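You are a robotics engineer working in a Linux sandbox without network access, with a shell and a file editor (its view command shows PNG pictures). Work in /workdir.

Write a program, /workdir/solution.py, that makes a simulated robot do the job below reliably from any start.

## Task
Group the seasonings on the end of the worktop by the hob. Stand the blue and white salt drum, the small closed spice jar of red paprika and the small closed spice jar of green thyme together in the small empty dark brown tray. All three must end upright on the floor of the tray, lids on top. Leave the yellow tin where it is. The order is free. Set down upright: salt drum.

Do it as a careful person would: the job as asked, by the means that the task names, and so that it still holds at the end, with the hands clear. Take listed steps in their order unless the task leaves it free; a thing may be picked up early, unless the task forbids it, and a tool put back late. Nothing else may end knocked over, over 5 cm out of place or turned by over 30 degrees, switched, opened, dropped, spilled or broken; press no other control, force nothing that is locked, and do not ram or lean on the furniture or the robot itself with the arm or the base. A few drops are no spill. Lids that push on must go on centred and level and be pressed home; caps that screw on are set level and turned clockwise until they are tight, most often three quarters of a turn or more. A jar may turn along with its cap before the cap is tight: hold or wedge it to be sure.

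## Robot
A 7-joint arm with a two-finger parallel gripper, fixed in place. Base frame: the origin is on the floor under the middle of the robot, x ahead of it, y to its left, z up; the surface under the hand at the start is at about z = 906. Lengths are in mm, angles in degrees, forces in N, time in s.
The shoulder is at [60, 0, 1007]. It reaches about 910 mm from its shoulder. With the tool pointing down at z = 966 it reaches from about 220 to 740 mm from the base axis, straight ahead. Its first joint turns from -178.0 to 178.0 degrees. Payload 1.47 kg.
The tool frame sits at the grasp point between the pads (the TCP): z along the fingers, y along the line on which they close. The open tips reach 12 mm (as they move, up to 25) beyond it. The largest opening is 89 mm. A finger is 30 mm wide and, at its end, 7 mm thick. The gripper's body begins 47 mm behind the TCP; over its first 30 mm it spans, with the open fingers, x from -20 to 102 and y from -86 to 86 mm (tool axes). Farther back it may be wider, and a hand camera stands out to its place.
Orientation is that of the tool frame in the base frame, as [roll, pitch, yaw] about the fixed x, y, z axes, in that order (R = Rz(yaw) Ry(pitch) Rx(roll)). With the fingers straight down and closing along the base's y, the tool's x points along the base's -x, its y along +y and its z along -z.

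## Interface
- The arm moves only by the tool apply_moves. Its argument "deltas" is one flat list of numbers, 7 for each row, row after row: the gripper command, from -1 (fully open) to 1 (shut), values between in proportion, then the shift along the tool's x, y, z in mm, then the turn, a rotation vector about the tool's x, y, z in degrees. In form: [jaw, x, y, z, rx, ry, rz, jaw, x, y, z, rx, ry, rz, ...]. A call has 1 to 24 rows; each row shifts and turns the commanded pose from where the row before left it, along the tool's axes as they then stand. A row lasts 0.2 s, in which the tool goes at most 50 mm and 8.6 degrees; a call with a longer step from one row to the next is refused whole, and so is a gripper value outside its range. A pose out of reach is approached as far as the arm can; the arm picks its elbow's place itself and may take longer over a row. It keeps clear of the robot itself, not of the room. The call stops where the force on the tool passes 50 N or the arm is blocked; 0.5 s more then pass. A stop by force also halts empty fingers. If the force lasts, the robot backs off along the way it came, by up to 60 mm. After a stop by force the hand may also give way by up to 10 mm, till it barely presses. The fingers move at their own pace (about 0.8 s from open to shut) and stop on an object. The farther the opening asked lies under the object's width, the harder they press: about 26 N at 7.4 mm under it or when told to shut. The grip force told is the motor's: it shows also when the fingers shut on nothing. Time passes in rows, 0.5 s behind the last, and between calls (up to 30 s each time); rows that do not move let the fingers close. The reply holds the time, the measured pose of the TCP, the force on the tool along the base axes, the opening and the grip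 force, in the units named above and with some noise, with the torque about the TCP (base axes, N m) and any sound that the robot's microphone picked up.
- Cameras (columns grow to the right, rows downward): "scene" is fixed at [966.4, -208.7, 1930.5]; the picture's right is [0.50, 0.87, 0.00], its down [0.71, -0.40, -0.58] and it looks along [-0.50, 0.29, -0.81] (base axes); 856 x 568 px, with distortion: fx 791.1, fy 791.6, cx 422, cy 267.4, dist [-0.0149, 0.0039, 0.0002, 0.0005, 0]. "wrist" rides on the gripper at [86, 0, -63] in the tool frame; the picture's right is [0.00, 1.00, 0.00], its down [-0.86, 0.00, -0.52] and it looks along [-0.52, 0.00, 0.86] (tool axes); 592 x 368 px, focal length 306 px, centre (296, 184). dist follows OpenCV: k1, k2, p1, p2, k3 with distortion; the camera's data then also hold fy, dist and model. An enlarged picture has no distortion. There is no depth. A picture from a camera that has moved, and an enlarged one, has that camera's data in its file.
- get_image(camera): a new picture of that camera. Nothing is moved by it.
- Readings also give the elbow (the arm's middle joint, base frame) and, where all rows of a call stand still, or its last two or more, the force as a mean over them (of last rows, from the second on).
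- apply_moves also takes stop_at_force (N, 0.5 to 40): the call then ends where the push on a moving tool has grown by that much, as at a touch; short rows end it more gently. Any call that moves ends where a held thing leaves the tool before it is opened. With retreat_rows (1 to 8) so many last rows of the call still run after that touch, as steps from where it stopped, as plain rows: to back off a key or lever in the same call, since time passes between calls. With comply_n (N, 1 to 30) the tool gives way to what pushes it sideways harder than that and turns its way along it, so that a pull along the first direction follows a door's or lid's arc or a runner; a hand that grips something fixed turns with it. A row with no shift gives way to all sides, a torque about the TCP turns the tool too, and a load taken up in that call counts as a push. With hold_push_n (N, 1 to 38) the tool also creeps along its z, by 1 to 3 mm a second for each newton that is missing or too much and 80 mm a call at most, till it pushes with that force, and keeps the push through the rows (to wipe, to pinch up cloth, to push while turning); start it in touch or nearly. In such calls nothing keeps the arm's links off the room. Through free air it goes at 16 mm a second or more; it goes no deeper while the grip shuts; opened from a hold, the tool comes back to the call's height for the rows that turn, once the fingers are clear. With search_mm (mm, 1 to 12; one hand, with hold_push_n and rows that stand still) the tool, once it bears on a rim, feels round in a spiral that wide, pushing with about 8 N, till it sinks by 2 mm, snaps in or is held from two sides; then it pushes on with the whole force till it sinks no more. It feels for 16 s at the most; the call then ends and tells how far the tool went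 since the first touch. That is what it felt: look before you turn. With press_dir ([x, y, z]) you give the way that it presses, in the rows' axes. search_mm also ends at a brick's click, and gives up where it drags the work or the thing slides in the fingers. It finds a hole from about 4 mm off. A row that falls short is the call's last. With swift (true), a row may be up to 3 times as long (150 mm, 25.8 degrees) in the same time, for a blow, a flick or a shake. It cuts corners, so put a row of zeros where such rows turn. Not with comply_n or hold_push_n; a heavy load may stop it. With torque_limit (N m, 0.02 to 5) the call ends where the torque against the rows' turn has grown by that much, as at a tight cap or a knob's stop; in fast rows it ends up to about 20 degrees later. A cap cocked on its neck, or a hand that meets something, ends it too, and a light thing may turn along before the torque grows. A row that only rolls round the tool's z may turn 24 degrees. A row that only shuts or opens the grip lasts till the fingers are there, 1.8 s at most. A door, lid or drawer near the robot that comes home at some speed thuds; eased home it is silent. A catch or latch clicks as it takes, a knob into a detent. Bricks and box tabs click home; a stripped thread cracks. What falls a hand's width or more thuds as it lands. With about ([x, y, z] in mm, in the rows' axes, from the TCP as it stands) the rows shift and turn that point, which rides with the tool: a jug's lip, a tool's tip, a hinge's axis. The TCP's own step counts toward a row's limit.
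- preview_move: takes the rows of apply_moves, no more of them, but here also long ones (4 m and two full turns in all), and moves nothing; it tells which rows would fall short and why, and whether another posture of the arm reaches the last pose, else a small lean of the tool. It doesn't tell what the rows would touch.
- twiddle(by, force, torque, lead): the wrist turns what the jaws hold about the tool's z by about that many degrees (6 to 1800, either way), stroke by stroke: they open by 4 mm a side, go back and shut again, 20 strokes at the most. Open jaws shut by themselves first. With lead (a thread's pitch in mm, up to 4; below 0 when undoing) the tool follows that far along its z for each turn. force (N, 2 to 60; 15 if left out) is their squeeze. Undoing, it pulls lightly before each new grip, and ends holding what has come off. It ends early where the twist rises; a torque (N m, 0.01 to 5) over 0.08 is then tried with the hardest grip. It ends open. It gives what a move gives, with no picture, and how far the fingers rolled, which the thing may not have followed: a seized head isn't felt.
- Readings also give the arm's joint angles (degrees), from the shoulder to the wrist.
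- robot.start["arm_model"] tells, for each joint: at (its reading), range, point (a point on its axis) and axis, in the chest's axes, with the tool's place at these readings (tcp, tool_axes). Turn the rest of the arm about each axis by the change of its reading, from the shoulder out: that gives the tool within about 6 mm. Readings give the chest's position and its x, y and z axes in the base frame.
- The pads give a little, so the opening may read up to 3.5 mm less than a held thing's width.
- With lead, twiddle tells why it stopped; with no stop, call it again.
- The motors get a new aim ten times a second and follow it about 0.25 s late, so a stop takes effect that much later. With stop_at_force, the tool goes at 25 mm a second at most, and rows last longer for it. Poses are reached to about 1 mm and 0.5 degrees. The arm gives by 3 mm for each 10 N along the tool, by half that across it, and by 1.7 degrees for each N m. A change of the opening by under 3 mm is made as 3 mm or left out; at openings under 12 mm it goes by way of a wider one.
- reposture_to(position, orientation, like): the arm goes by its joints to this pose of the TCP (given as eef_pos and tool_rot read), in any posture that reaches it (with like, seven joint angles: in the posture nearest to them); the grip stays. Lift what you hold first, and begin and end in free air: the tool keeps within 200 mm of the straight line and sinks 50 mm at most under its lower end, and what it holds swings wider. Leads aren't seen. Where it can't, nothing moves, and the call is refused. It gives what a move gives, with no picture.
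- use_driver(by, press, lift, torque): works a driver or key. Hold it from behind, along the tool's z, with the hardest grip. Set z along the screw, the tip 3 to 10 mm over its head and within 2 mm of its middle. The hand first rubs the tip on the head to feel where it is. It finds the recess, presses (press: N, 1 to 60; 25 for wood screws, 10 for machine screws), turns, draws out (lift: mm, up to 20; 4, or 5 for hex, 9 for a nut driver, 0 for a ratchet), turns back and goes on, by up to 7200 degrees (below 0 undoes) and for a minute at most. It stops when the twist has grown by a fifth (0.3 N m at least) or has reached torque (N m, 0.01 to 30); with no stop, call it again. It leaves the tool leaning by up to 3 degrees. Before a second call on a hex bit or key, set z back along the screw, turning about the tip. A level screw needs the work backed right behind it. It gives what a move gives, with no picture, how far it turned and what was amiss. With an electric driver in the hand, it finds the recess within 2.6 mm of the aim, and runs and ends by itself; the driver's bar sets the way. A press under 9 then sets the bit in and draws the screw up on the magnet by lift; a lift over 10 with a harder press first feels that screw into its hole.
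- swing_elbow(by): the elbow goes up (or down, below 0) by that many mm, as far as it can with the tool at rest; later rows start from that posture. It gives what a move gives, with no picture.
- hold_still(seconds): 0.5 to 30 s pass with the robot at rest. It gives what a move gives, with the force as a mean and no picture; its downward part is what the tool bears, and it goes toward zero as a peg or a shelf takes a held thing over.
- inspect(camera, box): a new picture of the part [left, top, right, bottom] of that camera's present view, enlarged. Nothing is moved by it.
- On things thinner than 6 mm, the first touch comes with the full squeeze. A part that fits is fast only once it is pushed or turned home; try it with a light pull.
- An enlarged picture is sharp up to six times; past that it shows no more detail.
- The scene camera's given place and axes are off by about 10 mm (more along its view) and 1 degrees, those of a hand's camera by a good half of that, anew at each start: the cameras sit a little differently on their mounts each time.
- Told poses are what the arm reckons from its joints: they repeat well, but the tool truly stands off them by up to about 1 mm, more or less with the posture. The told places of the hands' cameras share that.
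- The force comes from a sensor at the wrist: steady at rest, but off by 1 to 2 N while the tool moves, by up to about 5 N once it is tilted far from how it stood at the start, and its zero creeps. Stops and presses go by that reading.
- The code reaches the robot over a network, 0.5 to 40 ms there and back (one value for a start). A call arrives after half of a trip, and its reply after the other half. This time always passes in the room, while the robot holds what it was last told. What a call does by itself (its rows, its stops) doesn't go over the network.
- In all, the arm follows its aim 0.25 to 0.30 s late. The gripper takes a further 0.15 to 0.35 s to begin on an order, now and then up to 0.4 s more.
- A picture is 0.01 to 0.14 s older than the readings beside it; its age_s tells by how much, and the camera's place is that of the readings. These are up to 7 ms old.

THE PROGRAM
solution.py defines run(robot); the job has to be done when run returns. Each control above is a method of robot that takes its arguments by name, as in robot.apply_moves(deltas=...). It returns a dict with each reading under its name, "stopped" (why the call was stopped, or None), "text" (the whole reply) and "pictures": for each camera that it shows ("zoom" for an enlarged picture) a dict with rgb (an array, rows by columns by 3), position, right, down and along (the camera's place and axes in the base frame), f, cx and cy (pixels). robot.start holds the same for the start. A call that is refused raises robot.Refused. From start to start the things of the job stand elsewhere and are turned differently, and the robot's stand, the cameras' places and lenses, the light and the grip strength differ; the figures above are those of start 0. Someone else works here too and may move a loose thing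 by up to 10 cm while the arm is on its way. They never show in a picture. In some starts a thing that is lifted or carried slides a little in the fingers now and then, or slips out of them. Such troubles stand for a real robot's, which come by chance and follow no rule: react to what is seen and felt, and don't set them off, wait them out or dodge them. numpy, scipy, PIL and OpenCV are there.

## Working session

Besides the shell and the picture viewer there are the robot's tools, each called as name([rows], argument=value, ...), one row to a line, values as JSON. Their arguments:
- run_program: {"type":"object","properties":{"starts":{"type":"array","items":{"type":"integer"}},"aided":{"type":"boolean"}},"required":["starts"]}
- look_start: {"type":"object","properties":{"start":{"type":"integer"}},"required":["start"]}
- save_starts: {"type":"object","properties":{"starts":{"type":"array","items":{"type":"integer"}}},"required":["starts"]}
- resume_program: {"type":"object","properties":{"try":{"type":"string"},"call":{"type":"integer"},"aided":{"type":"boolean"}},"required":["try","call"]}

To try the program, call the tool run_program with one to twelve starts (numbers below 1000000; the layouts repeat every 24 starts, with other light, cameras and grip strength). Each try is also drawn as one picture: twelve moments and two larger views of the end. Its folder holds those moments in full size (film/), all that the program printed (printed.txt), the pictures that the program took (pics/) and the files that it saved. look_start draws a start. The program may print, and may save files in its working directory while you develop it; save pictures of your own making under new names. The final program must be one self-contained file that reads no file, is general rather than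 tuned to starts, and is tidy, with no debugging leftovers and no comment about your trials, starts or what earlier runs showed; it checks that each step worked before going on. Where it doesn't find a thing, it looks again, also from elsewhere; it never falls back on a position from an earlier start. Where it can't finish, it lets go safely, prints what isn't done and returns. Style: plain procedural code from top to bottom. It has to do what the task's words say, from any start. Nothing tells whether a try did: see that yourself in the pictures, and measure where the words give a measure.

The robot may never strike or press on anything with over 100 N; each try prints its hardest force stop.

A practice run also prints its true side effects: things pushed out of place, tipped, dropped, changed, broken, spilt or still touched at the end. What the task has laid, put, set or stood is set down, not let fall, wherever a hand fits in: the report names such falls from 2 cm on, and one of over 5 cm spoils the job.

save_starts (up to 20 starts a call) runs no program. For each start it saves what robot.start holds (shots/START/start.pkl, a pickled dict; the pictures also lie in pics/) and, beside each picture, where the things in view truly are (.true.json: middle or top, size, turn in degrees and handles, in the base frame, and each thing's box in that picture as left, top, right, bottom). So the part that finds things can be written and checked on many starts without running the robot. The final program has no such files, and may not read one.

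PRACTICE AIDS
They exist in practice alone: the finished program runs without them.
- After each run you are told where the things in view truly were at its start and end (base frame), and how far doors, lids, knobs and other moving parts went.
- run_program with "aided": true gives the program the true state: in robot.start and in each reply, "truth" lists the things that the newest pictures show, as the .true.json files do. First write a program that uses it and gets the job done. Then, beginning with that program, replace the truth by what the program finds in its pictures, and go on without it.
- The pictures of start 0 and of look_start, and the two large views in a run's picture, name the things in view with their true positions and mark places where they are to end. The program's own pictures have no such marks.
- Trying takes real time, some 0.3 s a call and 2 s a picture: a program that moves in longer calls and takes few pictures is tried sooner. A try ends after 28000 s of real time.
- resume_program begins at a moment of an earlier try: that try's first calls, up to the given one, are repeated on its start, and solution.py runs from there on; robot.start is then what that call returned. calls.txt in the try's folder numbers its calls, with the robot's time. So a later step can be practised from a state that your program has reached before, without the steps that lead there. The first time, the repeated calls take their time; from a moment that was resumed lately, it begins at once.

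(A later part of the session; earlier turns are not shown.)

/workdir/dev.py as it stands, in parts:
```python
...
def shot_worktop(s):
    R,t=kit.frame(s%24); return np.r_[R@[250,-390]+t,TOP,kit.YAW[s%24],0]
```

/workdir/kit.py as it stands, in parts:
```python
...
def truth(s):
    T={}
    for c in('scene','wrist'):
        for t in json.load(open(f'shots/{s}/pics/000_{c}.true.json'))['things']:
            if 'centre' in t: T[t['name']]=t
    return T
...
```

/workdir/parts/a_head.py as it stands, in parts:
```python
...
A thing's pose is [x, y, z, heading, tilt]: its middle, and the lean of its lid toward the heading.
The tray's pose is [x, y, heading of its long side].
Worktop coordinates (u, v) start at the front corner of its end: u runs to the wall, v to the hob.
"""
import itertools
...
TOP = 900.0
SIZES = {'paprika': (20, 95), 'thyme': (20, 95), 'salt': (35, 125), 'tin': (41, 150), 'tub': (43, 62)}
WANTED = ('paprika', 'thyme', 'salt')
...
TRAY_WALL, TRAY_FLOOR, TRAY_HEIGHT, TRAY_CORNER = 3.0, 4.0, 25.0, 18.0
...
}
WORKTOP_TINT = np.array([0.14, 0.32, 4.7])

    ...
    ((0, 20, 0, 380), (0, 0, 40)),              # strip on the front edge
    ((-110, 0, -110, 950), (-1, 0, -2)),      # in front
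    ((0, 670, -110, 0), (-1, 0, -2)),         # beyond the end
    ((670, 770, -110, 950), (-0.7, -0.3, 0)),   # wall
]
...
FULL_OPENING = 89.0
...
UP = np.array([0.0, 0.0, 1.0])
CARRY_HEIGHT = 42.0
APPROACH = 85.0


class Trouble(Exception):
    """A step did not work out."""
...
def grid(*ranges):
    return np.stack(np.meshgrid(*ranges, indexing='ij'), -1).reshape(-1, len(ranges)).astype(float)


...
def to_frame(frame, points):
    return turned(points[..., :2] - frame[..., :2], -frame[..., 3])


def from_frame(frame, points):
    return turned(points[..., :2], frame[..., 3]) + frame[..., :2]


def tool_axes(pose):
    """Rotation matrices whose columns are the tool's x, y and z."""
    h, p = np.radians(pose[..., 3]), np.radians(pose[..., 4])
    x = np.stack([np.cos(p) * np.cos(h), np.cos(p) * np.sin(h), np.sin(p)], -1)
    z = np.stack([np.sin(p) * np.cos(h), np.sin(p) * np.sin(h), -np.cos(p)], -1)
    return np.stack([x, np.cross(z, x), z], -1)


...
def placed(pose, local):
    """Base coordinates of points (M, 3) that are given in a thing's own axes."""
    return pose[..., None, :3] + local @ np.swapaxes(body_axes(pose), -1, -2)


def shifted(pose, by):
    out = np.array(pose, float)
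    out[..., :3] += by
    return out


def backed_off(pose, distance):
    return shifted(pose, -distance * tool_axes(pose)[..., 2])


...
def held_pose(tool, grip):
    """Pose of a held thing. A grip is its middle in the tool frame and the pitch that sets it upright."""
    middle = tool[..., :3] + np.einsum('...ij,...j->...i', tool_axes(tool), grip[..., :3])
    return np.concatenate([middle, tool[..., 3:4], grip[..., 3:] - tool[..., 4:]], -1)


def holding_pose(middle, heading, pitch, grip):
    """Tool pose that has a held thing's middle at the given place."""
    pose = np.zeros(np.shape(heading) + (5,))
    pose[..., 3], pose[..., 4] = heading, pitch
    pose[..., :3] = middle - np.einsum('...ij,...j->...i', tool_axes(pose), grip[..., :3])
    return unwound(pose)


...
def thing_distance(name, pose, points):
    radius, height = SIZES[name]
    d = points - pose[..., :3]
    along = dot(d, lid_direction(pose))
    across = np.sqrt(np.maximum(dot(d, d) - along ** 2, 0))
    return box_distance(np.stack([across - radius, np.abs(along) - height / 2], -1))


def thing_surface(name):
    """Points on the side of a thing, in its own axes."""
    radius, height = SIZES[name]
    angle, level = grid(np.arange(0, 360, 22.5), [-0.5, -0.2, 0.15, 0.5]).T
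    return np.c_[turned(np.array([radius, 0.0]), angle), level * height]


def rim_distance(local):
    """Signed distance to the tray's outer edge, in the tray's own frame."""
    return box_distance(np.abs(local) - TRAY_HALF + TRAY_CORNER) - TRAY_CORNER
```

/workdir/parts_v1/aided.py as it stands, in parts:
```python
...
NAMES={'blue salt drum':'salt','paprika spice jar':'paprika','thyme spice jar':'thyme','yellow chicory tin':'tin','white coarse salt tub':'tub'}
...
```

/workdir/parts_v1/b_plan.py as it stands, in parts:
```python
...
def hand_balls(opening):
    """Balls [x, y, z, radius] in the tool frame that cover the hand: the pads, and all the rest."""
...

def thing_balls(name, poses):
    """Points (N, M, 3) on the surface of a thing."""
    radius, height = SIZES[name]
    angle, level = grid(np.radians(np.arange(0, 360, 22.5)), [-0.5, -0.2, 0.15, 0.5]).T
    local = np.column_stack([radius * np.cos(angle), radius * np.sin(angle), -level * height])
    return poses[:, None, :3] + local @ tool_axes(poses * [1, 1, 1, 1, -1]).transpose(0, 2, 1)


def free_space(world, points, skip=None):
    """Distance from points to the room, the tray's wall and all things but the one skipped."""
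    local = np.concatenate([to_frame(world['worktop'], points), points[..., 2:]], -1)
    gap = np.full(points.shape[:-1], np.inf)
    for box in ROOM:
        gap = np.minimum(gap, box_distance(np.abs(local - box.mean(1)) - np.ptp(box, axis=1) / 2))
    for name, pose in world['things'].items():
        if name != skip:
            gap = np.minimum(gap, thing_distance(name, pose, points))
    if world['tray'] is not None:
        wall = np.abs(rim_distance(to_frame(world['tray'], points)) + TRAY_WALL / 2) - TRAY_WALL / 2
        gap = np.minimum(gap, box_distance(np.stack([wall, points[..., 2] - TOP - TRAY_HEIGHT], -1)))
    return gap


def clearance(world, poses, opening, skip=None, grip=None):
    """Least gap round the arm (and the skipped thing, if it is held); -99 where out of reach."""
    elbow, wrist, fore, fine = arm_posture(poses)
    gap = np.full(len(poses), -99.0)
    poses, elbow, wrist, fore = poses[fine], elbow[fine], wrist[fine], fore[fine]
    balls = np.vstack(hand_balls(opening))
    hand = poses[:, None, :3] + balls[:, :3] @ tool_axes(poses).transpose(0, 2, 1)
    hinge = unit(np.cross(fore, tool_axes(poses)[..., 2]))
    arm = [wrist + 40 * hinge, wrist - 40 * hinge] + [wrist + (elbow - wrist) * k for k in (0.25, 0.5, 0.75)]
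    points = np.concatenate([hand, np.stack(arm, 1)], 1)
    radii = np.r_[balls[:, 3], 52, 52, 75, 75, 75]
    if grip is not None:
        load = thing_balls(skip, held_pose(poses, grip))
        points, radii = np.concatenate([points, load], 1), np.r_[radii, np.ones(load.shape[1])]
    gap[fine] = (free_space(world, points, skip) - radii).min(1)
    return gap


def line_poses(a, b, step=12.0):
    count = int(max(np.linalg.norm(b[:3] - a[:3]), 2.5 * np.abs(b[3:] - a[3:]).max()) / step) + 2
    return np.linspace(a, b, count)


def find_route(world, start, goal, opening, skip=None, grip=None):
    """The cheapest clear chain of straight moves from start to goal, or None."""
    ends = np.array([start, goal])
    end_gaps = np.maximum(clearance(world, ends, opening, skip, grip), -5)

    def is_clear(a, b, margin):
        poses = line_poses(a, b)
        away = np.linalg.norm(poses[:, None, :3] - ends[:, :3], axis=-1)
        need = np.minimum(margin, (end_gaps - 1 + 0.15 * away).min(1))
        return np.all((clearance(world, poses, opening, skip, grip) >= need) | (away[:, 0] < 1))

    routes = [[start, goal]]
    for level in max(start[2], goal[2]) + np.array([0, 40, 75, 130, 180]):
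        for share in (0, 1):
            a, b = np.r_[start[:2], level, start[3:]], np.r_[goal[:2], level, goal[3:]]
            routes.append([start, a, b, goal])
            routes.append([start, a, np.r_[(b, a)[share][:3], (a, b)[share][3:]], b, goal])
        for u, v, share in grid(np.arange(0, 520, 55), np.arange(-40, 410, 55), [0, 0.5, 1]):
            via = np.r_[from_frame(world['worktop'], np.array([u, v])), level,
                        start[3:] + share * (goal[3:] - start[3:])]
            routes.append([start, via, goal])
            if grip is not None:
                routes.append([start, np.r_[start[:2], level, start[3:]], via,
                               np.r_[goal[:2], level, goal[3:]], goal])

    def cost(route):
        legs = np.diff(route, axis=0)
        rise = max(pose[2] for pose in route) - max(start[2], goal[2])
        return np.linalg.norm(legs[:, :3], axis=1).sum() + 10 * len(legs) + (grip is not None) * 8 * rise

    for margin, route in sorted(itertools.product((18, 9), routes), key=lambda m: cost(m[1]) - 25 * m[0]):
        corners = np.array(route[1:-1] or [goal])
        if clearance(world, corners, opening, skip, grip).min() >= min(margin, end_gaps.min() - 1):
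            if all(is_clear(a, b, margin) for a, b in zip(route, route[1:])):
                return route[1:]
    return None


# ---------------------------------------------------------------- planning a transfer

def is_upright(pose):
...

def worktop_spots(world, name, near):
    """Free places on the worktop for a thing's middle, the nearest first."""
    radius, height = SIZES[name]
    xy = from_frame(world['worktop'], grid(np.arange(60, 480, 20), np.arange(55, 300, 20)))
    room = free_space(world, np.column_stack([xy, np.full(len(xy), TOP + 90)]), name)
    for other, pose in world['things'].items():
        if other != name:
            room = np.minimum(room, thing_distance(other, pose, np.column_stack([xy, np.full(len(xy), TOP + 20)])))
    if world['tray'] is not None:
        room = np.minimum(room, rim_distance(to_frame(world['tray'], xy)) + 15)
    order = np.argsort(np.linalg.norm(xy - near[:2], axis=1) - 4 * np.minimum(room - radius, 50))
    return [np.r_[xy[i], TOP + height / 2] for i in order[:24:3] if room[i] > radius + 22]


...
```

```bash
cd /workdir && cat parts/aided.py && cat dev.py data.py showlog.py && cat t9.py
```

```text
import pickle
LOG=[]
class Rec:
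    def __init__(s,r): s.r=r; s.start=r.start; s.Refused=r.Refused; LOG.append(('start',{},r.start))
    def __getattr__(s,n):
        def f(**k):
            o=getattr(s.r,n)(**k); LOG.append((n,k,o))
            if o.get('stopped'): print('   STOP',n,o['stopped'],o['t'],o['eef_pos'],o['ft_force'],o['width'])
            return o
        return f
NAMES={'blue salt drum':'salt','paprika spice jar':'paprika','thyme spice jar':'thyme','yellow chicory tin':'tin','white coarse salt tub':'tub'}
def use_truth(world,tr):
    if isinstance(tr,dict): tr=tr.get('things',tr)
    for t in tr:
        if t['name'] in NAMES:
            n=NAMES[t['name']]; new=np.r_[t['centre'],0,t['tilt'] if t['tilt']>10 else 0]
            if n!=world['held']:
                if n in world['things'] and np.linalg.norm(new[:3]-world['things'][n][:3])>4: print('   MOVED',n,world['things'][n],t,world['reading']['t'])
                world['things'][n]=new
            else:
                print('   held',n,(world['axes'].T@(new[:3]-world['pose'][:3])).round(1),t['tilt'],world['grip'].round(1),world['reading']['ft_force'],world['reading']['width'],world['reading']['t'])
                world['grip'][:3]=world['axes'].T@(new[:3]-world['pose'][:3])
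        if t['name']=='condiment tray' and 'centre' in t:
            new=np.r_[t['centre'][:2],t['yaw']+90]
            if world['tray'] is not None and np.abs(new-world['tray']).max()>3: print('   MOVED tray',world['tray'],new,world['reading']['t'])
            world['tray']=new
def look(robot,world,tag):
    r=robot.get_image(camera='wrist'); use_truth(world,r['truth'])
    LOG.append(('look',tag,{'pose':world['pose'].copy(),'held':world['held'],'axes':world['axes'],'width':world['reading']['width'],'worktop':world['worktop']}))
def run(robot):
    robot=Rec(robot)
    import contextlib,traceback
    try:
        with open('out.txt','w') as f, contextlib.redirect_stdout(f):
            try: go(robot)
            except Exception: traceback.print_exc(file=f)
    finally: pickle.dump(LOG,open('log.pkl','wb'))
def camera_of(poses):
    A=tool_axes(poses); s,c=0.518,0.855
    return poses[:,:3]+A@CAMERA_PLACE, A@np.array([[0,1,0],[-c,0,-s],[-s,0,c]]).T
def best_view(world,spots,earlier):
    g=grid(np.arange(60,420,60),(40,120,200,280),(1150,1220),np.arange(-150,151,30),(0,20,40))
    g[:,:2]=from_frame(world['worktop'],g); g[:,3]+=bearing(g)
    g=g[clearance(world,g,89)>35]
    def sees(poses):
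        c,A=camera_of(poses); d=spots-c[:,None]; l=d@A
        x,y=l[...,0]/l[...,2],l[...,1]/l[...,2]
        return (l[...,2]>0)&(np.abs(x)<0.88)&(np.abs(y)<0.52)&((y<0.18)|(np.abs(x)<0.35)),unit(d)
    s,d=sees(g); nov=np.ones(s.shape); hd=np.ones(len(g))
    for e in earlier:
        s0,d0=sees(e[None]); nov=np.minimum(nov,np.where(s0,0.7*ramp(np.linalg.norm(d-d0,axis=-1),0,0.6),1))
        hd=np.minimum(hd,ramp(np.abs(wrap(g[:,3]-e[3])),-60,70))
    gain=(s*nov).mean(1)*hd-0.0004*np.abs(g[:,3]-world['pose'][3])
    i=gain.argmax(); print('view',to_frame(world['worktop'],g[i]).round(),g[i].round(),round(g[i,3]-bearing(g[i])),s[i].mean().round(2))
    return g[i]
def go(robot):
    (sc,a,o),_=find_worktop([robot.start['pictures']['scene']])
    world={'worktop':np.r_[o,a],'things':{},'tray':None,'placed':set(),'held':None,'grip':None,'jaw':-1.0,'pose':np.zeros(5)}
    take_reading(world,robot.start)
    rise_from_start(robot,world); print(world['reading']['joint angles'])
    g=grid(np.arange(40,620,40),np.arange(20,360,40),(910,1010)); g[:,:2]=from_frame(world['worktop'],g)
    earlier=[]
    for i in range(4):
        v=best_view(world,g,earlier); travel(robot,world,v); earlier.append(v); look(robot,world,'survey')
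    K={t['name']:np.array(t['centre'][:2]) for n,k,o in LOG if 'truth' in o for t in o['truth'] if 'ring knob' in t['name']}
    if 'front right ring knob' in K:
        a=round(a/45)*45; world['worktop']=np.r_[K['front right ring knob']-turned(np.array([355-255,15+385]),a),a]
    for it in range(6):
        todo=[n for n in WANTED if n not in world['placed']]
        if not todo: break
        try: one(robot,world,todo)
        except Trouble as e:
            print('TROUBLE',e,world['reading']['t']); world['held']=world['grip']=None
            take_reading(world,robot.hold_still(seconds=1.0)); look(robot,world,'trouble')
            set_jaws(robot,world,70); move(robot,world,shifted(world['pose'],90*UP)); look(robot,world,'trouble')
            if any(not is_upright(p) for p in world['things'].values()): break
    set_jaws(robot,world,89)
    g=np.array([world['things'][n][:3]+[0,0,z] for n in WANTED for z in(-40,50)]); earlier=[]
    for i in range(2):
        v=best_view(world,g,earlier); travel(robot,world,v); earlier.append(v); look(robot,world,'final')
def one(robot,world,todo):
    for k in range(3):
        for name in todo:
            plan=plan_transfer(world,name,tray_spots(world,name))
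            if plan: break
        before=world['things'][name].copy()
        print(name,plan['grip'].round(),plan['grasp'].round(),world['reading']['t'])
        set_jaws(robot,world,jaw_opening(name,11))
        travel(robot,world,backed_off(plan['grasp'],APPROACH)); look(robot,world,'hover '+name)
        if np.linalg.norm(before-world['things'][name])<2: break
    move(robot,world,plan['grasp'],12,stop_at_force=6); settle(robot,world,plan['grasp']); look(robot,world,'around '+name)
    set_jaws(robot,world,2*SIZES[name][0]-15); print('grip',world['reading']['width'],world['reading']['grip_force'],world['reading']['ft_force'],world['reading']['t'])
    world['held']=name; world['grip']=plan['grip'].copy()
    move(robot,world,raised(name,plan['grasp'],world['grip']),10); look(robot,world,'lifted '+name)
    if raised(name,world['pose'],world['grip'])[2]>world['pose'][2]+4:
        move(robot,world,raised(name,world['pose'],world['grip']),10); look(robot,world,'lifted '+name)
    for k in range(3):
        poses,costs=set_down_options(world,name,world['grip'],tray_spots(world,name))
        place=poses[(costs+0.02*np.abs(poses[:,3]-world['pose'][3])+0.05*np.linalg.norm(poses[:,:2]-plan['place'][:2],axis=1)).argmin()]
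        before=world['tray'].copy()
        travel(robot,world,raised(name,place,world['grip'])); look(robot,world,'over '+name)
        if np.abs(before-world['tray']).max()<2: break
    place=holding_pose(held_pose(place,world['grip'])[:3]*[1,1,0]+[0,0,TOP+4+SIZES[name][1]/2],place[3],place[4],world['grip'])
    move(robot,world,shifted(place,12*UP),10)
    st=run_rows(robot,world,np.linspace(shifted(place,10*UP),shifted(place,-8*UP),13),stop_at_force=3)
    print('touch',bool(st),(world['pose']-place).round(1),world['reading']['ft_force'])
    look(robot,world,'down '+name)
    set_jaws(robot,world,jaw_opening(name,7)); world['things'][name]=held_pose(world['pose'],world['grip']); world['held']=world['grip']=None
    move(robot,world,backed_off(place,APPROACH),15); look(robot,world,'left '+name)
    world['placed'].add(name); print('margin',tray_margin(world,name),world['reading']['joint angles'])
import time,sys,pickle
from data import *
import kit
from mont import mont
for f in ('a_head','b_plan','d_see'): exec(compile(open(f'/workdir/parts/{f}.py').read(),f,'exec'))
def view_of(l):
    tag,st,r=l; v=make_view(r['pictures']['wrist']); v['fingers']=finger_hulls({'pose':st['pose'],'axes':st['axes'],'reading':{'width':st['width']}}); return v
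def truths(ls):
    T={}
    for l in ls: T.update(true_state(l[2]))
    for n in T:
        if n in SIZES and l[1]['held']!=n: T[n][2]=TOP+SIZES[n][1]/2+4*(T[n][2]-TOP-SIZES[n][1]/2>2); T[n][4]=0
    if 'tray' in T: T['tray']=np.r_[T['tray'][:2],TOP,T['tray'][2],0]
    return T
def draw(view,poses,edges=(),z=2):
    im=cv2.resize((255*(view['rgb'][...,::-1]/255)**0.7).astype('u1'),None,fx=z,fy=z,interpolation=cv2.INTER_CUBIC)
    for n,p in poses.items():
        l,_=model_edges(n,(view['eye']-p[:3])@body_axes(p))
        for q in project(view,placed(p,l)):
            if np.abs(q).max()<2000: cv2.circle(im,tuple(((q+.5)*z-.5).round().astype(int).tolist()),1,(0,255,0),-1)
    for v,n,(l,f,nn,w) in edges:
        if v is view:
            for q,ww in zip(f,w):
                if ww>0.2: cv2.circle(im,tuple(((q+.5)*z-.5).round().astype(int).tolist()),1,(255,0,255),-1)
    for h in view['fingers']: cv2.polylines(im,[cv2.convexHull((np.clip(project(view,h),-3000,3000)*z).astype('i4'))],True,(255,255,0))
    return im
def true_worktop(run,L=None):
    s=int(run.split('start')[1])%24; L=L or looks(run)
    K={t['name']:t['centre'] for tag,st,r in L for t in r['truth'] if 'knob' in t['name']}
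    a=kit.YAW[s]
    return np.r_[np.array(K['front right ring knob'][:2])-turned(np.array([105.,405]),a),TOP,a,0]

np.set_printoptions(suppress=True,linewidth=220)
def shot_worktop(s):
    R,t=kit.frame(s%24); return np.r_[R@[250,-390]+t,TOP,kit.YAW[s%24],0]
import pickle,glob,os,numpy as np
from showlog import looks
NAMES={'blue salt drum':'salt','paprika spice jar':'paprika','thyme spice jar':'thyme','yellow chicory tin':'tin','white coarse salt tub':'tub'}
RUNS=['004_start0','005_start1','005_start3','005_start4','005_start5','004_start6','005_start7','004_start8','005_start9','005_start10','005_start11','005_start12','005_start13']
def true_state(r):
    T={}
    for t in r['truth']:
        if t['name'] in NAMES: T[NAMES[t['name']]]=np.r_[t['centre'],0,t['tilt']].astype(float)
        if t['name']=='condiment tray' and 'centre' in t: T['tray']=np.r_[t['centre'][:2],t['yaw']+90].astype(float)
    return T
import pickle,cv2,sys,numpy as np
from mont import mont
def looks(run):
    L=pickle.load(open(f'runs/{run}/log.pkl','rb')); out=[]
    for i,(n,k,o) in enumerate(L):
        if n=='look': out.append((k,o,L[i-1][2]))
    return out
if __name__=='__main__':
    ims=[]
    for i,(tag,st,r) in enumerate(looks(sys.argv[1])):
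        im=r['pictures']['wrist']['rgb'][...,::-1].copy(); cv2.putText(im,f'{i} {tag}',(5,20),0,.7,(0,255,255),2); ims.append(im)
    mont(ims,'tmp/a.png',5,384)
from dev import *
MT=pickle.load(open('tmp/true_mounts.pkl','rb')); OUT={}
def survey(V,verbose=True):
    tint=worktop_tint(V)
    for v in V: sort_colours(v,tint)
    W,margin=find_worktop(V); tint=worktop_tint(V,W)
    for v in V: sort_colours(v,tint)
    world={'worktop':W,'tray':None,'things':{}}; found={}; ms={}
    for n in COLOURS:
        masks=[open_pixels(v,{k:p for k,p in found.items() if k in SIZES}) for v in V]
        found[n],ms[n]=best_match(V,masks,n,resting_poses(world,n))
    coarse=dict(found,worktop=W)
    P=fit_edges(V,coarse,{},(12,8,5,3,2,2),True)
    return coarse,P,ms,margin,tint
if __name__=='__main__':
  for run in RUNS:
    L=looks(run); V=[view_of(l) for l in L[:4]]; T=truths(L[:4]); T['worktop']=true_worktop(run,L); t0=time.time()
    C,P,ms,margin,tint=survey(V)
    OUT[run]=(V[0]['mount'],tint,P)
    def err(P): return ' '.join(n[:3]+str(np.r_[(P[n]-T[n])[:2],[(P[n][3]-T[n][3]+90)%180-90][:n not in SIZES]].round(1).tolist()).replace(' ','') for n in P)
    print(run,round(margin,1),{n:round(float(m),2) for n,m in ms.items()},(V[0]['mount']-MT[run]).round(1),round(time.time()-t0,1))
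    print('   C',err(C)); print('   F',err(P)); print('   S',{n:round(float(edge_support(V,n,P[n],P)[1]),2) for n in P})
  pickle.dump(OUT,open('tmp/survey.pkl','wb'))
```

```bash
cd /workdir && cat t12b.py && echo ------- && cat t13.py && echo ------- && cat t14.py && echo ------ && cat t2.py && echo ----- && cat kit.py && cat t8.py
```

```text
import pickle,numpy as np
R=pickle.load(open('tmp/track.pkl','rb'))
def pc(x,q,n): return np.percentile(x,q).round(n) if len(x) else None
for k,r in sorted(R.items()):
    a=np.array([x[:5] for x in r]); ok=(a[:,0]==2)&(a[:,2]>=20); bad=(a[:,1]>6)&(a[:,2]>=20)
    print(k,(a[:,0]==2).sum(),ok.sum(),'err',pc(a[ok,1],[50,90,100],1),'sup',pc(a[ok,3],[0,5,50],2),'col',pc(a[ok,4],[0,5,50],2),'| bad',bad.sum(),pc(a[bad,3],[50,95,100],2),pc(a[bad,4],[50,95,100],2))
for k,r in sorted(R.items()):
    for x in r:
        if x[2]>=20 and ((x[0]==2 and (x[3]<.55 or x[1]>4.5)) or (x[1]>6 and x[3]>.55)): print(k,np.round(x[:5],2),x[5:])
-------
from dev import *
SV=pickle.load(open('tmp/survey.pkl','rb')); rng=np.random.default_rng(0); R=[]
def measure(v,n,pose,T):
    poses=shifted(np.tile(pose,(20,1)),-np.arange(-4,56,3)[:,None]*lid_direction(pose))
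    col=colour_match([v],[open_pixels(v,in_front(v,n,pose,T))],n,poses)
    sup=np.array([edge_support([v],n,p,T) for p in poses])
    score=sup[:,0]*(sup[:,1]-0.4)+30*col-0.03*np.arange(-4,56,3)
    p=poses[score.argmax()]
    ways=np.array([[*turned(np.array([1.5,0]),p[3]),0,0,0],[*turned(np.array([0,1.]),p[3]),0,0,0],[0,0,6,0,0],[0,0,0,0,1.5]])
    q=fit_edges([v],{n:p},T,(3,2),ways={n:ways})[n]
    return p,q,edge_support([v],n,q,T),score
ims=[]
for run in RUNS:
    LL=looks(run)
    for i,l in enumerate(LL):
        tag=l[0].split(); st=l[1]
        if tag[0]=='around':
            T=truths([l]); grip=np.r_[st['axes'].T@(T[tag[1]][:3]+[*rng.normal(0,1,2),0]-st['pose'][:3]),st['pose'][4]]; grip[1]=0
        if tag[0] not in('lifted','over','down'): continue
        n=tag[1]; T=truths([l]); v=view_of(l); v['mount']=SV[run][0]; sort_colours(v,SV[run][1]); tr=true_state(l[2])[n]; del T[n]
        pose=held_pose(st['pose'],grip); p,q,(c,s),score=measure(v,n,pose,T)
        R.append((tag[0],run,i,n,pose[2]-tr[2],p[2]-tr[2],q[2]-tr[2],np.linalg.norm((q-tr)[:2]),q[4],tr[4],c,s,st['width']))
        if abs(q[2]-tr[2])>4: print(*R[-1][:4],np.round(R[-1][4:],1)); ims.append(draw(v,{n:q},z=1))
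for t in('lifted','over','down'):
    a=np.array([r[4:] for r in R if r[0]==t]); print(t,len(a),'z',np.percentile(a[:,2],[0,10,50,90,100]).round(1),'xy',np.percentile(a[:,3],[50,90,100]).round(1),'tilt',np.percentile(a[:,4],[0,10,50,90,100]).round(1),'cnt',np.percentile(a[:,6],[0,10,50]),'sup',np.percentile(a[:,7],[0,10,50]).round(2))
mont(ims[:16],'tmp/a.png',4,480)
-------
from dev import *
MT=pickle.load(open('tmp/true_mounts.pkl','rb')); SV=pickle.load(open('tmp/survey.pkl','rb'))
P={'salt':[],'jar':[]}
for run in RUNS:
    for l in looks(run):
        tag=l[0].split()
        if tag[0] not in('around','lifted','over'): continue
        n=tag[1]; v=view_of(l); v['mount']=MT[run]; sort_colours(v,SV[run][1]); p=true_state(l[2])[n]; p[4]=0
        if tag[0]=='around': p[2]=900+SIZES[n][1]/2
        r=34.5 if n=='salt' else 17.6; z=np.arange(0,135,.5); a=l[1]['pose'][3]+np.arange(-20,21,5)
        pts=np.concatenate([np.broadcast_to(p[:2]+turned(np.array([r,0]),a),(len(z),len(a),2)),np.broadcast_to((p[2]-SIZES[n][1]/2+z)[:,None,None],(len(z),len(a),1))],-1)
        px=project(v,pts); c=sample(v['rgb'],px).mean(1); k=sample(v['colours']['blue' if n=='salt' else 'grey'],px).mean(1)
        P['salt' if n=='salt' else 'jar'].append((c,k,sample(v['colours']['any'],px).mean(1)))
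ims=[]
for k,L in P.items():
    for im in (np.array([x[0] for x in L])[...,::-1]*1.3,np.repeat(np.array([x[1] for x in L])[...,None]*255,3,2)):
        im=cv2.resize(np.clip(im,0,255).astype('u1'),(810,450),interpolation=0)
        for z in range(0,135,10): cv2.putText(im,f'|{z}',(z*6-2,12),0,.4,(0,255,0),1)
        ims.append(im)
    a=np.array([x[1] for x in L]).sum(0)/np.maximum(np.array([x[2] for x in L]).sum(0),1e-3); print(k,[(z/2,round(float(a[z]),2)) for z in (range(196,240,2) if k=='salt' else range(130,180,2))])
mont(ims,'tmp/a.png',2,810)
------
import kit, time
exec(open('parts/a_head.py').read()); exec(open('parts/b_plan.py').read())
NAMES={'blue salt drum':'salt','paprika spice jar':'paprika','thyme spice jar':'thyme','yellow chicory tin':'tin','white coarse salt tub':'tub'}
def world_of(s):
    R,t=kit.frame(s); T=kit.truth(s)
    w={'worktop':np.r_[R@[250,-380]+t,kit.YAW[s]],'things':{},'placed':set(),'pose':np.array([400,0,1200,0,0.])}
    for n,k in NAMES.items():
        if n in T: w['things'][k]=np.r_[T[n]['centre'],0,0]
    w['things'].setdefault('tub',np.r_[R@[780,-75]+t,931,0,0]); w['things'].setdefault('tin',np.r_[R@[690,-280]+t,975,0,0])
    w['tray']=np.r_[T['condiment tray']['centre'][:2],T['condiment tray']['yaw']+90]
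    return w
if __name__=='__main__':
  for s in range(18):
    if s==14: continue
    w=world_of(s)
    for n in WANTED:
        t0=time.time(); p=plan_transfer(w,n,tray_spots(w,n))
        if p is None: print(s,n,'NONE'); continue
        r=find_route(w,raised(n,p['grasp'],p['grip']),raised(n,p['place'],p['grip']),jaw_opening(n,0),n,p['grip'])
        w['things'][n]=held_pose(p['place'],p['grip']); w['placed'].add(n); w['pose']=p['place']
        print(s,n,round(p['cost'],1),p['grip'].round(),p['grasp'].round(),p['place'].round(),to_frame(w['tray'],w['things'][n]).round(1),len(r),round(max(x[2] for x in r)-p['grasp'][2]),round(time.time()-t0,1))
-----
import pickle, json, glob, numpy as np
def truth(s):
    T={}
    for c in('scene','wrist'):
        for t in json.load(open(f'shots/{s}/pics/000_{c}.true.json'))['things']:
            if 'centre' in t: T[t['name']]=t
    return T
YAW={0:45,1:90,2:45,3:45,4:0,5:45,6:-90,7:90,8:45,9:45,10:45,11:45,12:45,13:45,14:45,15:45,16:45,17:45}
KN={1:(-15,355),9:(276,297)}
def R2(a):
    a=np.radians(a); return np.array([[np.cos(a),-np.sin(a)],[np.sin(a),np.cos(a)]])
def frame(s):
    # base = R k + t
    T=truth(s); R=R2(YAW[s])
    if 'front right ring knob' in T: t=np.array(T['front right ring knob']['centre'][:2])-R@[355,15]
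    elif s==6: t=np.array([0,-375])-R@[475,-600]
    else: t=np.array(KN[s])-R@[355,15]
    return R,t
def start(s): return pickle.load(open(f'shots/{s}/start.pkl','rb'))
if __name__=='__main__':
  for s in YAW:
    R,t=frame(s); T=truth(s); d=start(s)
    k=lambda p: np.round(R.T@(np.array(p[:2])-t)).astype(int).tolist()
    print(s,'robot',k([0,0]),'hand',k(d['eef_pos']),'cam',k(d['pictures']['scene']['position']),{n[:5]:k(x['centre']) for n,x in T.items() if any(w in n for w in('drum','spice','condim','chic','tub'))}, (T['condiment tray']['yaw']-YAW[s])%180 if 'condiment tray' in T else None)
from dev import *
for s in list(range(18))+list(range(24,42)):
    W=shot_worktop(s); d=kit.start(s); out=[]
    sc=make_view(d['pictures']['scene']); wr=make_view(d['pictures']['wrist'])
    wr['fingers']=finger_hulls({'pose':np.array(d['eef_pos']),'axes':Rotation.from_euler('xyz',d['tool_rot'],degrees=True).as_matrix(),'reading':d})
    for v in (sc,wr): sort_colours(v,worktop_tint([v]))
    t0=time.time()
    for V in ([sc],[sc,wr]):
        F,m=find_worktop(V); e=to_frame(W,from_frame(F,np.array([250.,200])))-[250,200]
        out.append((round(float(m),1),int(wrap(F[3]-W[3])),e.round().tolist()))
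    print(s,out)
```

View /workdir/start0/pics/000_scene.png

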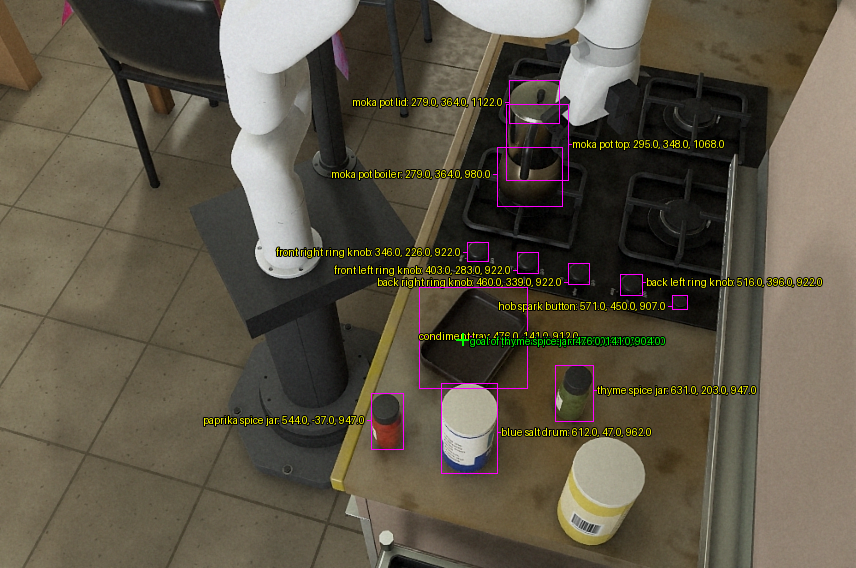

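```bash
cd /workdir && cp -r parts parts_v2 && python - <<'EOF'
import re
a=open('parts/a_head.py').read()
a=a.replace("""The tray's pose is [x, y, heading of its long side].
Worktop coordinates (u, v) start at the front corner of its end: u runs to the wall, v to the hob.
""","""The tray and the worktop have such poses too, at the worktop's height and with no tilt.
The worktop's own axes start at the front corner of its end: u runs to the wall, v to the hob.
""")
a=a.replace("""WORKTOP_TINT = np.array""","""# Bands under the lid that show how deep a thing is held: its colour, and (from, to, whether it is there).
LID_MARKS = {
    'salt': ('blue', [(105, 113, 0), (113.5, 117.5, 1), (118, 125, 0)]),
    'paprika': ('red', [(68, 76.5, 1), (76.5, 95, 0)]),
    'thyme': ('green', [(68, 76.5, 1), (76.5, 95, 0)]),
}
WORKTOP_TINT = np.array""")
a=a.replace("""    ((-110, 0, -110, 950), (-1, 0, -2)),      # in front
    ((0, 670, -110, 0), (-1, 0, -2)),         # beyond the end
""","""    ((-110, 0, -110, 950), (-1, 0, -2)),        # in front
    ((0, 670, -110, 0), (-1, 0, -2)),           # beyond the end
""")
a=a.replace("""def thing_surface(name):""","""def half_height(name, pose):
    \"\"\"How far a thing's lowest point lies under its middle.\"\"\"
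    radius, height = SIZES[name]
    tilt = np.radians(pose[..., 4])
    return np.abs(np.cos(tilt)) * height / 2 + np.abs(np.sin(tilt)) * radius


def is_upright(pose):
    return abs(pose[4]) < 8


def thing_surface(name):""")
a=a.replace("""def rim_distance(local):""","""def rim_distance(local):""")
a=a.rstrip('\n')+'''


def floor_level(world, points):
    """Height of the worktop or of the tray's floor under the points."""
    if world['tray'] is None:
        return np.full(points.shape[:-1], TOP)
    return TOP + TRAY_FLOOR * (rim_distance(to_frame(world['tray'], points)) < 0)


'''
open('parts/a_head.py','w').write(a)

b=open('parts/b_plan.py').read()
i=b.index('def thing_balls'); j=b.index('def free_space')
b=b[:i]+b[j:]
b=b.replace("load = thing_balls(skip, held_pose(poses, grip))","load = placed(held_pose(poses, grip), thing_surface(skip))")
i=b.index('def find_route'); 
b=b[:i]+'''def find_route(world, start, goal, opening, skip=None, grip=None):
    """The cheapest clear chain of straight moves from start to goal, or None."""
    ends = np.array([start, goal])
    end_gaps = np.maximum(clearance(world, ends, opening, skip, grip), -5)
    margins = {}

    def margin(a, b):
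        """Least gap on a leg; near the route's ends it may be as narrow as it is there."""
        key = (*a, *b)
        if key not in margins:
            poses = line_poses(a, b)
            away = np.linalg.norm(poses[:, None, :3] - ends[:, :3], axis=-1)
            gaps = clearance(world, poses, opening, skip, grip)
            margins[key] = gaps[(gaps < (end_gaps - 1 + 0.15 * away).min(1)) & (away[:, 0] > 1)].min(initial=99)
        return margins[key]

    def cost(route):
        legs = np.diff(route, axis=0)
        rise = max(pose[2] for pose in route) - max(start[2], goal[2])
        return np.linalg.norm(legs[:, :3], axis=1).sum() + 10 * len(legs) + (grip is not None) * 8 * rise

    if margin(start, goal) >= WIDE_GAP:
        return [goal]
    routes = [[start, goal]]
    for level in max(start[2], goal[2]) + np.array([0, 40, 75, 130, 180]):
        a, b = np.r_[start[:2], level, start[3:]], np.r_[goal[:2], level, goal[3:]]
        routes += [[start, a, b, goal], [start, a, np.r_[b[:3], a[3:]], b, goal], [start, a, np.r_[a[:3], b[3:]], b, goal]]
        spots = grid(np.arange(0, 520, 55), np.arange(-40, 410, 55), [level], [0, 0.5, 1])
        vias = np.c_[from_frame(world['worktop'], spots), spots[:, 2], a[3:] + spots[:, 3:] * (b[3:] - a[3:])]
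        for via in vias[clearance(world, vias, opening, skip, grip) > WIDE_GAP]:
            routes += [[start, via, goal], [start, a, via, b, goal]]
    for need, route in sorted(itertools.product((WIDE_GAP, NARROW_GAP), routes), key=lambda m: cost(m[1]) - 35 * m[0]):
        if all(margin(a, b) >= need for a, b in zip(route, route[1:])):
            return route[1:]
    return None


def overhead(world, pose):
    """The pose lifted over the tallest thing, as far as there is room for the open hand."""
    poses = np.linspace(shifted(pose, max(SAFE_LEVEL - pose[2], 0) * UP), pose, 8)
    roomy = clearance(world, poses, FULL_OPENING) > WIDE_GAP
    return poses[roomy.argmax()] if roomy.any() else pose


# ---------------------------------------------------------------- planning a transfer

def stands_in_tray(world, name):
    if world['tray'] is None or name not in world['things'] or not is_upright(world['things'][name]):
        return False
    return -rim_distance(to_frame(world['tray'], world['things'][name])) - TRAY_WALL > SIZES[name][0] - 3


def tray_layouts(world, fixed):
    """The best layouts (least gap, {name: xy}) for the other things in the tray, round those that are fixed."""
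    stay = {name: to_frame(world['tray'], world['things'][name]) for name in fixed}
    free = [name for name in WANTED if name not in stay]

    def gaps(x):
        spots = {**stay, **dict(zip(free, x.reshape(-1, 2)))}
        out = [-rim_distance(spots[name]) - TRAY_WALL - SIZES[name][0] for name in free]
        out += [np.linalg.norm(spots[a] - spots[b]) - SIZES[a][0] - SIZES[b][0]
                for a, b in itertools.combinations(WANTED, 2) if a in free or b in free]
        return np.array(out)

    layouts = []
    for end, side in itertools.product((-1, 1), (-1, 1)):
        usual = {'salt': (-26 * end, 0), 'paprika': (42 * end, 24 * side), 'thyme': (42 * end, -24 * side)}
        x0 = np.array([usual[name] for name in free], float).ravel()
        x = minimize(lambda x: np.exp(-gaps(x) / 2.5).sum() + 2e-5 * np.sum((x - x0) ** 2), x0).x
        layouts.append((gaps(x).min(), dict(zip(free, from_frame(world['tray'], x.reshape(-1, 2))))))
    best = max(gap for gap, _ in layouts)
    return [layout for layout in layouts if layout[0] > best - 1]


def well_placed(world):
    """As many of the things that stand in the tray as leave room for the rest."""
    standing = [name for name in WANTED if stands_in_tray(world, name)]
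    for count in range(len(standing), 0, -1):
        for names in itertools.combinations(standing, count):
            if count == len(WANTED) or tray_layouts(world, names)[0][0] > 4:
                return list(names)
    return []


def tray_spots(world, name):
    """Places in the tray for a thing's middle that leave room for the rest."""
    spots = []
    for _, layout in tray_layouts(world, [other for other in world['placed'] if other != name]):
        if all(np.linalg.norm(layout[name] - spot[:2]) > 3 for spot in spots):
            spots.append(np.r_[layout[name], TOP + TRAY_FLOOR + SIZES[name][1] / 2])
    return spots


def foot_room(world, name, spots):
    """Gap between a thing that stands at the spots and whatever else is on the worktop."""
    gaps = [free_space(world, np.c_[spots[:, :2], np.full(len(spots), TOP + 60)], name)]
    gaps += [thing_distance(other, pose, np.c_[spots[:, :2], np.full(len(spots), TOP + 22)])
             for other, pose in world['things'].items() if other != name]
    return np.min(gaps, axis=0) - SIZES[name][0]


def worktop_spots(world, name, least_way=0):
    """Free places on the worktop for a thing's middle, the near and roomy ones first."""
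    radius, height = SIZES[name]
    spots = placed(world['worktop'], grid(np.arange(60, 480, 20), np.arange(55, 310, 20), [height / 2]))
    room = np.min([rim_distance(to_frame(world['tray'], spots)) - radius + 8] + [
        thing_distance(other, pose, spots * [1, 1, 0] + (TOP + 22) * UP) - radius
        for other, pose in world['things'].items() if other != name], axis=0)
    way = np.linalg.norm((spots - world['things'][name][:3])[:, :2], axis=1)
    order = np.argsort(way - 4 * np.minimum(room, 50))
    return list(spots[order[(room[order] > 22) & (way[order] >= least_way)][:24:3]])


def jaw_opening(name, play):
    return min(2 * (SIZES[name][0] + play), FULL_OPENING)


def gap_cost(gap):
    return np.where(gap > 2.5, 60 * np.exp(-gap / 5.0), np.inf)


def approach_gap(world, name, poses, opening):
    """Least gap while the open hand slides along its fingers to or from the given poses."""
    return np.min([clearance(world, backed_off(poses, back), opening, name)
                   for back in np.linspace(0, APPROACH, 6)], axis=0)


def raised(name, poses, grip):
    """The poses lifted till the held thing's lowest point is at carrying height."""
    thing = held_pose(poses, grip)
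    return shifted(poses, np.maximum(TOP + CARRY_HEIGHT - thing[..., 2] + half_height(name, thing), 0)[..., None] * UP)


def set_down_options(world, name, grip, spots):
    """Tool poses that stand the held thing on one of the spots, and their costs."""
    options = grid(np.arange(len(spots)), np.arange(0, 360, 10))
    middles = np.array(spots)[options[:, 0].astype(int)]
    poses = holding_pose(middles, options[:, 1], grip[3], grip)
    gap = np.minimum(approach_gap(world, name, poses, jaw_opening(name, 7)),
                     clearance(world, raised(name, poses, grip), jaw_opening(name, 0), name, grip))
    for other, pose in world['things'].items():
        if other != name:
            gap[thing_distance(other, pose, middles * [1, 1, 0] + (TOP + 24) * UP) < SIZES[name][0] + 2] = -99
    return poses, gap_cost(gap)


def grasp_options(world, name, grip):
    """Tool poses that take the thing with the given grip, and their costs; those that failed before cost more."""
    thing = world['things'][name]
    if is_upright(thing):
        headings, pitches = np.arange(0.0, 360, 10), grip[3]
    else:
        headings, pitches = thing[3] + np.array([0, 180]), grip[3] + np.array([-1, 1]) * thing[4]
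    poses = holding_pose(thing[:3], headings, pitches, grip)
    gap = np.min([approach_gap(world, name, poses, jaw_opening(name, 11)),
                  clearance(world, poses, jaw_opening(name, 0), name),
                  clearance(world, raised(name, poses, grip), jaw_opening(name, 0), name, grip)], axis=0)
    costs = gap_cost(gap)
    for failed in world['failed']:
        costs += 3 * (np.abs(poses - failed).max(1) < 25)
    return poses, costs


def possible_grips(name, upright):
    """Grips near the lid with their costs, the best first: deep and straight ones."""
    grips = []
    for pitch, depth, aside in grid(np.r_[-52:-11:10, 0, 12:73:10], (40, 30, 21, 12), (0,) if upright else (0, 8)):
        down = np.array([-np.sin(np.radians(pitch)), 0, np.cos(np.radians(pitch))])
        across = np.array([down[2], 0, -down[0]]) * np.sign(pitch)
        grip = np.r_[(SIZES[name][1] / 2 - depth) * down + aside * across, pitch]
        rest = hand_balls(jaw_opening(name, 0))[1]
        balls = rest[:, :3] @ tool_axes(np.zeros(5)).T
        if (thing_distance(name, held_pose(np.zeros(5), grip), balls) - rest[:, 3]).min() > 1:
            grips.append((0.12 * abs(pitch) + 0.4 * (40 - depth) + 0.5 * aside, grip))
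    return sorted(grips, key=lambda grip: grip[0])


def plan_transfer(world, name, spots):
    """The best grasp, grip and set-down pose that take a thing to one of the spots, or None."""
    best, dead_ends = None, 0
    for cost, grip in possible_grips(name, is_upright(world['things'][name])):
        if not spots or dead_ends > 3 or (best and cost + 2 > best['cost']):
            break
        grasps, grasp_costs = grasp_options(world, name, grip)
        if np.isinf(grasp_costs).all():
            continue
        places, place_costs = set_down_options(world, name, grip, spots)
        total = cost + grasp_costs[:, None] + place_costs + 0.02 * np.abs(grasps[:, None, 3] - places[:, 3])
        total += 0.01 * np.abs(grasps[:, None, 3] - world['pose'][3])
        total += 0.01 * np.linalg.norm(grasps[:, None, :2] - places[:, :2], axis=-1)
        i, j = np.unravel_index(total.argmin(), total.shape)
        if total[i, j] < (best['cost'] if best else np.inf):
            start, goal = raised(name, grasps[i], grip), raised(name, places[j], grip)
            route = find_route(world, start, goal, jaw_opening(name, 0), name, grip)
            dead_ends += route is None
            if route:
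                cost = total[i, j] + 0.1 * (max(pose[2] for pose in route) - max(start[2], goal[2]))
                if not best or cost < best['cost']:
                    best = {'name': name, 'cost': cost, 'grip': grip, 'grasp': grasps[i], 'place': places[j]}
    return best


'''
i=b.index('def foot_room'); j=b.index('def worktop_spots')
b=b[:i]+b[j:]
open('parts/b_plan.py','w').write(b)
a=open('parts/a_head.py').read()
a=a.replace("""CARRY_HEIGHT = 42.0
APPROACH = 85.0
""","""CARRY_HEIGHT = 42.0
SAFE_LEVEL = TOP + 195
APPROACH = 85.0
WIDE_GAP, NARROW_GAP = 14.0, 8.0
""")
open('parts/a_head.py','w').write(a)
EOF
cat > t2.py <<'EOF'
from dev import *
def world_of(s):
    T=kit.truth(s); W=shot_worktop(s)
    w={'worktop':W,'things':{},'placed':[],'failed':[],'pose':np.array([400,0,1200,0,0.])}
    for n,k in NAMES.items():
        if n in T: w['things'][k]=np.r_[T[n]['centre'],0,0]
    w['things'].setdefault('tub',np.r_[from_frame(W,np.array([530,315.])),931,0,0]); w['things'].setdefault('tin',np.r_[from_frame(W,np.array([440,110.])),975,0,0])
    w['tray']=np.r_[T['condiment tray']['centre'][:2],TOP,T['condiment tray']['yaw']+90,0]
    return w
if __name__=='__main__':
  order=sys.argv[1].split(',')
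  for s in map(int,sys.argv[2:]):
    if s==14: continue
    w=world_of(s); d=kit.start(s); print(s,'hand',to_frame(w['worktop'],np.array(d['eef_pos'])).round(),d['eef_pos'][2],'robot',to_frame(w['worktop'],np.zeros(2)).round())
    for n in order:
        if n not in w['things']: print('  no',n); continue
        t0=time.time(); p=plan_transfer(w,n,tray_spots(w,n))
        if p is None: print('  ',n,'NONE',to_frame(w['worktop'],w['things'][n]).round(),round(time.time()-t0,1)); continue
        r=find_route(w,raised(n,p['grasp'],p['grip']),raised(n,p['place'],p['grip']),jaw_opening(n,0),n,p['grip'])
        w['things'][n]=held_pose(p['place'],p['grip']); w['placed'].append(n); w['pose']=p['place']
        print('  ',n,round(p['cost'],1),p['grip'].round(),to_frame(w['tray'],w['things'][n]).round(),len(r),round(max(x[2] for x in r)-p['grasp'][2]),round(time.time()-t0,1))
EOF
python t2.py paprika,thyme,salt $(seq 0 17)
```

```text
0 hand [235. 492.] 1128.5 robot [-299.  490.]
   paprika 8.0 [ 0.  0. 18.  0.] [ 44. -24.] 1 42 1.4
   thyme 16.9 [-2.  0.  7. 12.] [43. 24.] 1 42 1.7
   salt 6.6 [ 0.  0. 22.  0.] [-21.  -1.] 2 42 0.8
1 hand [-109.   24.] 1128.9 robot [-250.  390.]
   paprika 7.2 [ 0.  0. 18.  0.] [-44.  24.] 1 42 1.0
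   thyme 17.7 [  2.   0.   7. -12.] [-44. -24.] 1 42 1.7
   salt 5.8 [ 0.  0. 22.  0.] [23.  0.] 2 42 0.6
2 hand [153. 391.] 1208.6 robot [-299.  490.]
   paprika 9.7 [-4.  0. 17. 12.] [-44.  24.] 1 42 1.6
   thyme 17.2 [-2.  0.  7. 12.] [-44. -24.] 2 42 2.5
   salt 12.9 [-15.   0.  17.  42.] [23.  0.] 2 42 3.2
3 hand [163. 488.] 1191.8 robot [-299.  490.]
   paprika 7.1 [ 0.  0. 18.  0.] [44. 24.] 1 42 0.9
   thyme 19.4 [-2.  0.  7. 12.] [ 39. -24.] 1 42 2.1
   salt 13.6 [-12.   0.  30.  22.] [-23.   3.] 1 42 0.7
4 hand [180. 396.] 1141.2 robot [-250.  390.]
   paprika 11.9 [-4.  0. 17. 12.] [ 44. -24.] 2 42 2.7
   thyme 16.8 [  2.   0.   7. -12.] [43. 24.] 2 42 2.2
   salt 6.6 [ 0.  0. 22.  0.] [-21.  -1.] 2 42 0.6
5 hand [108. 391.] 1210.4 robot [-300.  440.]
   paprika 6.8 [ 0.  0. 18.  0.] [-44.  24.] 1 42 0.9
   thyme 24.9 [-4.  0. 17. 12.] [-36. -24.] 2 42 3.4
   salt 7.1 [ 0.  0. 22.  0.] [25.  5.] 2 42 0.9
6 hand [261. -86.] 1148.0 robot [-150. -210.]
   paprika 7.3 [ 0.  0. 18.  0.] [-44.  24.] 1 42 1.0
   thyme 18.0 [-2.  0.  7. 12.] [-44. -24.] 2 42 2.3
   salt 31.2 [-34.   0.  38.  42.] [23.  0.] 2 82 1.6
7 hand [144.  29.] 1138.2 robot [-250.  390.]
   paprika 8.5 [ 0.  0. 18.  0.] [44. 24.] 1 42 1.3
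   thyme 19.0 [-2.  0.  7. 12.] [ 37. -24.] 2 42 3.8
   salt 14.3 [  7.   0.  32. -12.] [-24.   4.] 2 42 2.0
8 hand [-161.  181.] 1181.2 robot [-350.  440.]
   paprika 6.9 [ 0.  0. 18.  0.] [-44. -24.] 1 42 1.0
   thyme 15.5 [  2.   0.   7. -12.] [-32.  23.] 1 42 2.4
   salt 9.8 [ 0.  0. 22.  0.] [26. -6.] 1 42 0.7
9 hand [-98.  54.] 1226.1 robot [-300.  390.]
   paprika 7.0 [ 0.  0. 18.  0.] [ 44. -24.] 1 42 1.0
   thyme 19.4 [-2.  0.  7. 12.] [43. 24.] 2 42 2.3
   salt 12.9 [-7.  0. 32. 12.] [-21.  -1.] 2 42 3.8
10 hand [129. 243.] 1157.0 robot [-300.  440.]
   paprika 6.9 [ 0.  0. 18.  0.] [-44. -24.] 1 42 0.9
   thyme 18.5 [-2.  0.  7. 12.] [-44.  24.] 2 42 4.2
   salt 5.8 [ 0.  0. 22.  0.] [23. -0.] 2 42 0.7
11 hand [102. 338.] 1195.3 robot [-350.  440.]
   paprika 7.1 [ 0.  0. 18.  0.] [44. 24.] 1 42 1.1
   thyme 17.2 [  2.   0.   7. -12.] [ 32. -23.] 2 42 3.4
   salt 8.5 [ 0.  0. 22.  0.] [-28.   8.] 1 42 0.4
12 hand [110. 491.] 1189.5 robot [-350.  440.]
   paprika 8.3 [ 0.  0. 18.  0.] [ 44. -24.] 1 42 1.5
   thyme 27.7 [  4.   0.  17. -12.] [38. 24.] 1 42 2.8
   salt 14.3 [ 0.  0. 22.  0.] [-24.  -4.] 3 118 13.6
13 hand [-95. 142.] 1220.3 robot [-350.  440.]
   paprika 8.5 [ 0.  0. 18.  0.] [ 44. -24.] 2 42 2.2
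   thyme 18.0 [-2.  0.  7. 12.] [44. 24.] 2 42 3.0
   salt 6.7 [ 0.  0. 22.  0.] [-21.  -0.] 2 42 1.1
15 hand [-93. 157.] 1185.0 robot [-299.  490.]
   paprika 6.8 [ 0.  0. 18.  0.] [-44. -24.] 1 42 1.0
   thyme 18.2 [-2.  0.  7. 12.] [-44.  24.] 2 42 3.7
   salt 14.8 [ 12.   0.  30. -22.] [23. -0.] 1 42 2.4
16 hand [-10. 177.] 1136.4 robot [-300.  440.]
   paprika 7.1 [ 0.  0. 18.  0.] [ 44. -24.] 1 42 1.2
   thyme 19.7 [-2.  0.  7. 12.] [43. 24.] 2 42 2.5
   salt 20.0 [  7.   0.  32. -12.] [-21.  -1.] 3 118 63.0
17 hand [ 54. 274.] 1127.0 robot [-300.  440.]
   paprika 7.1 [ 0.  0. 18.  0.] [-44.  24.] 1 42 1.3
   thyme 16.2 [  2.   0.   7. -12.] [-36. -24.] 1 42 3.1
   salt 13.1 [ 0.  0. 22.  0.] [26.  6.] 2 82 10.3
```

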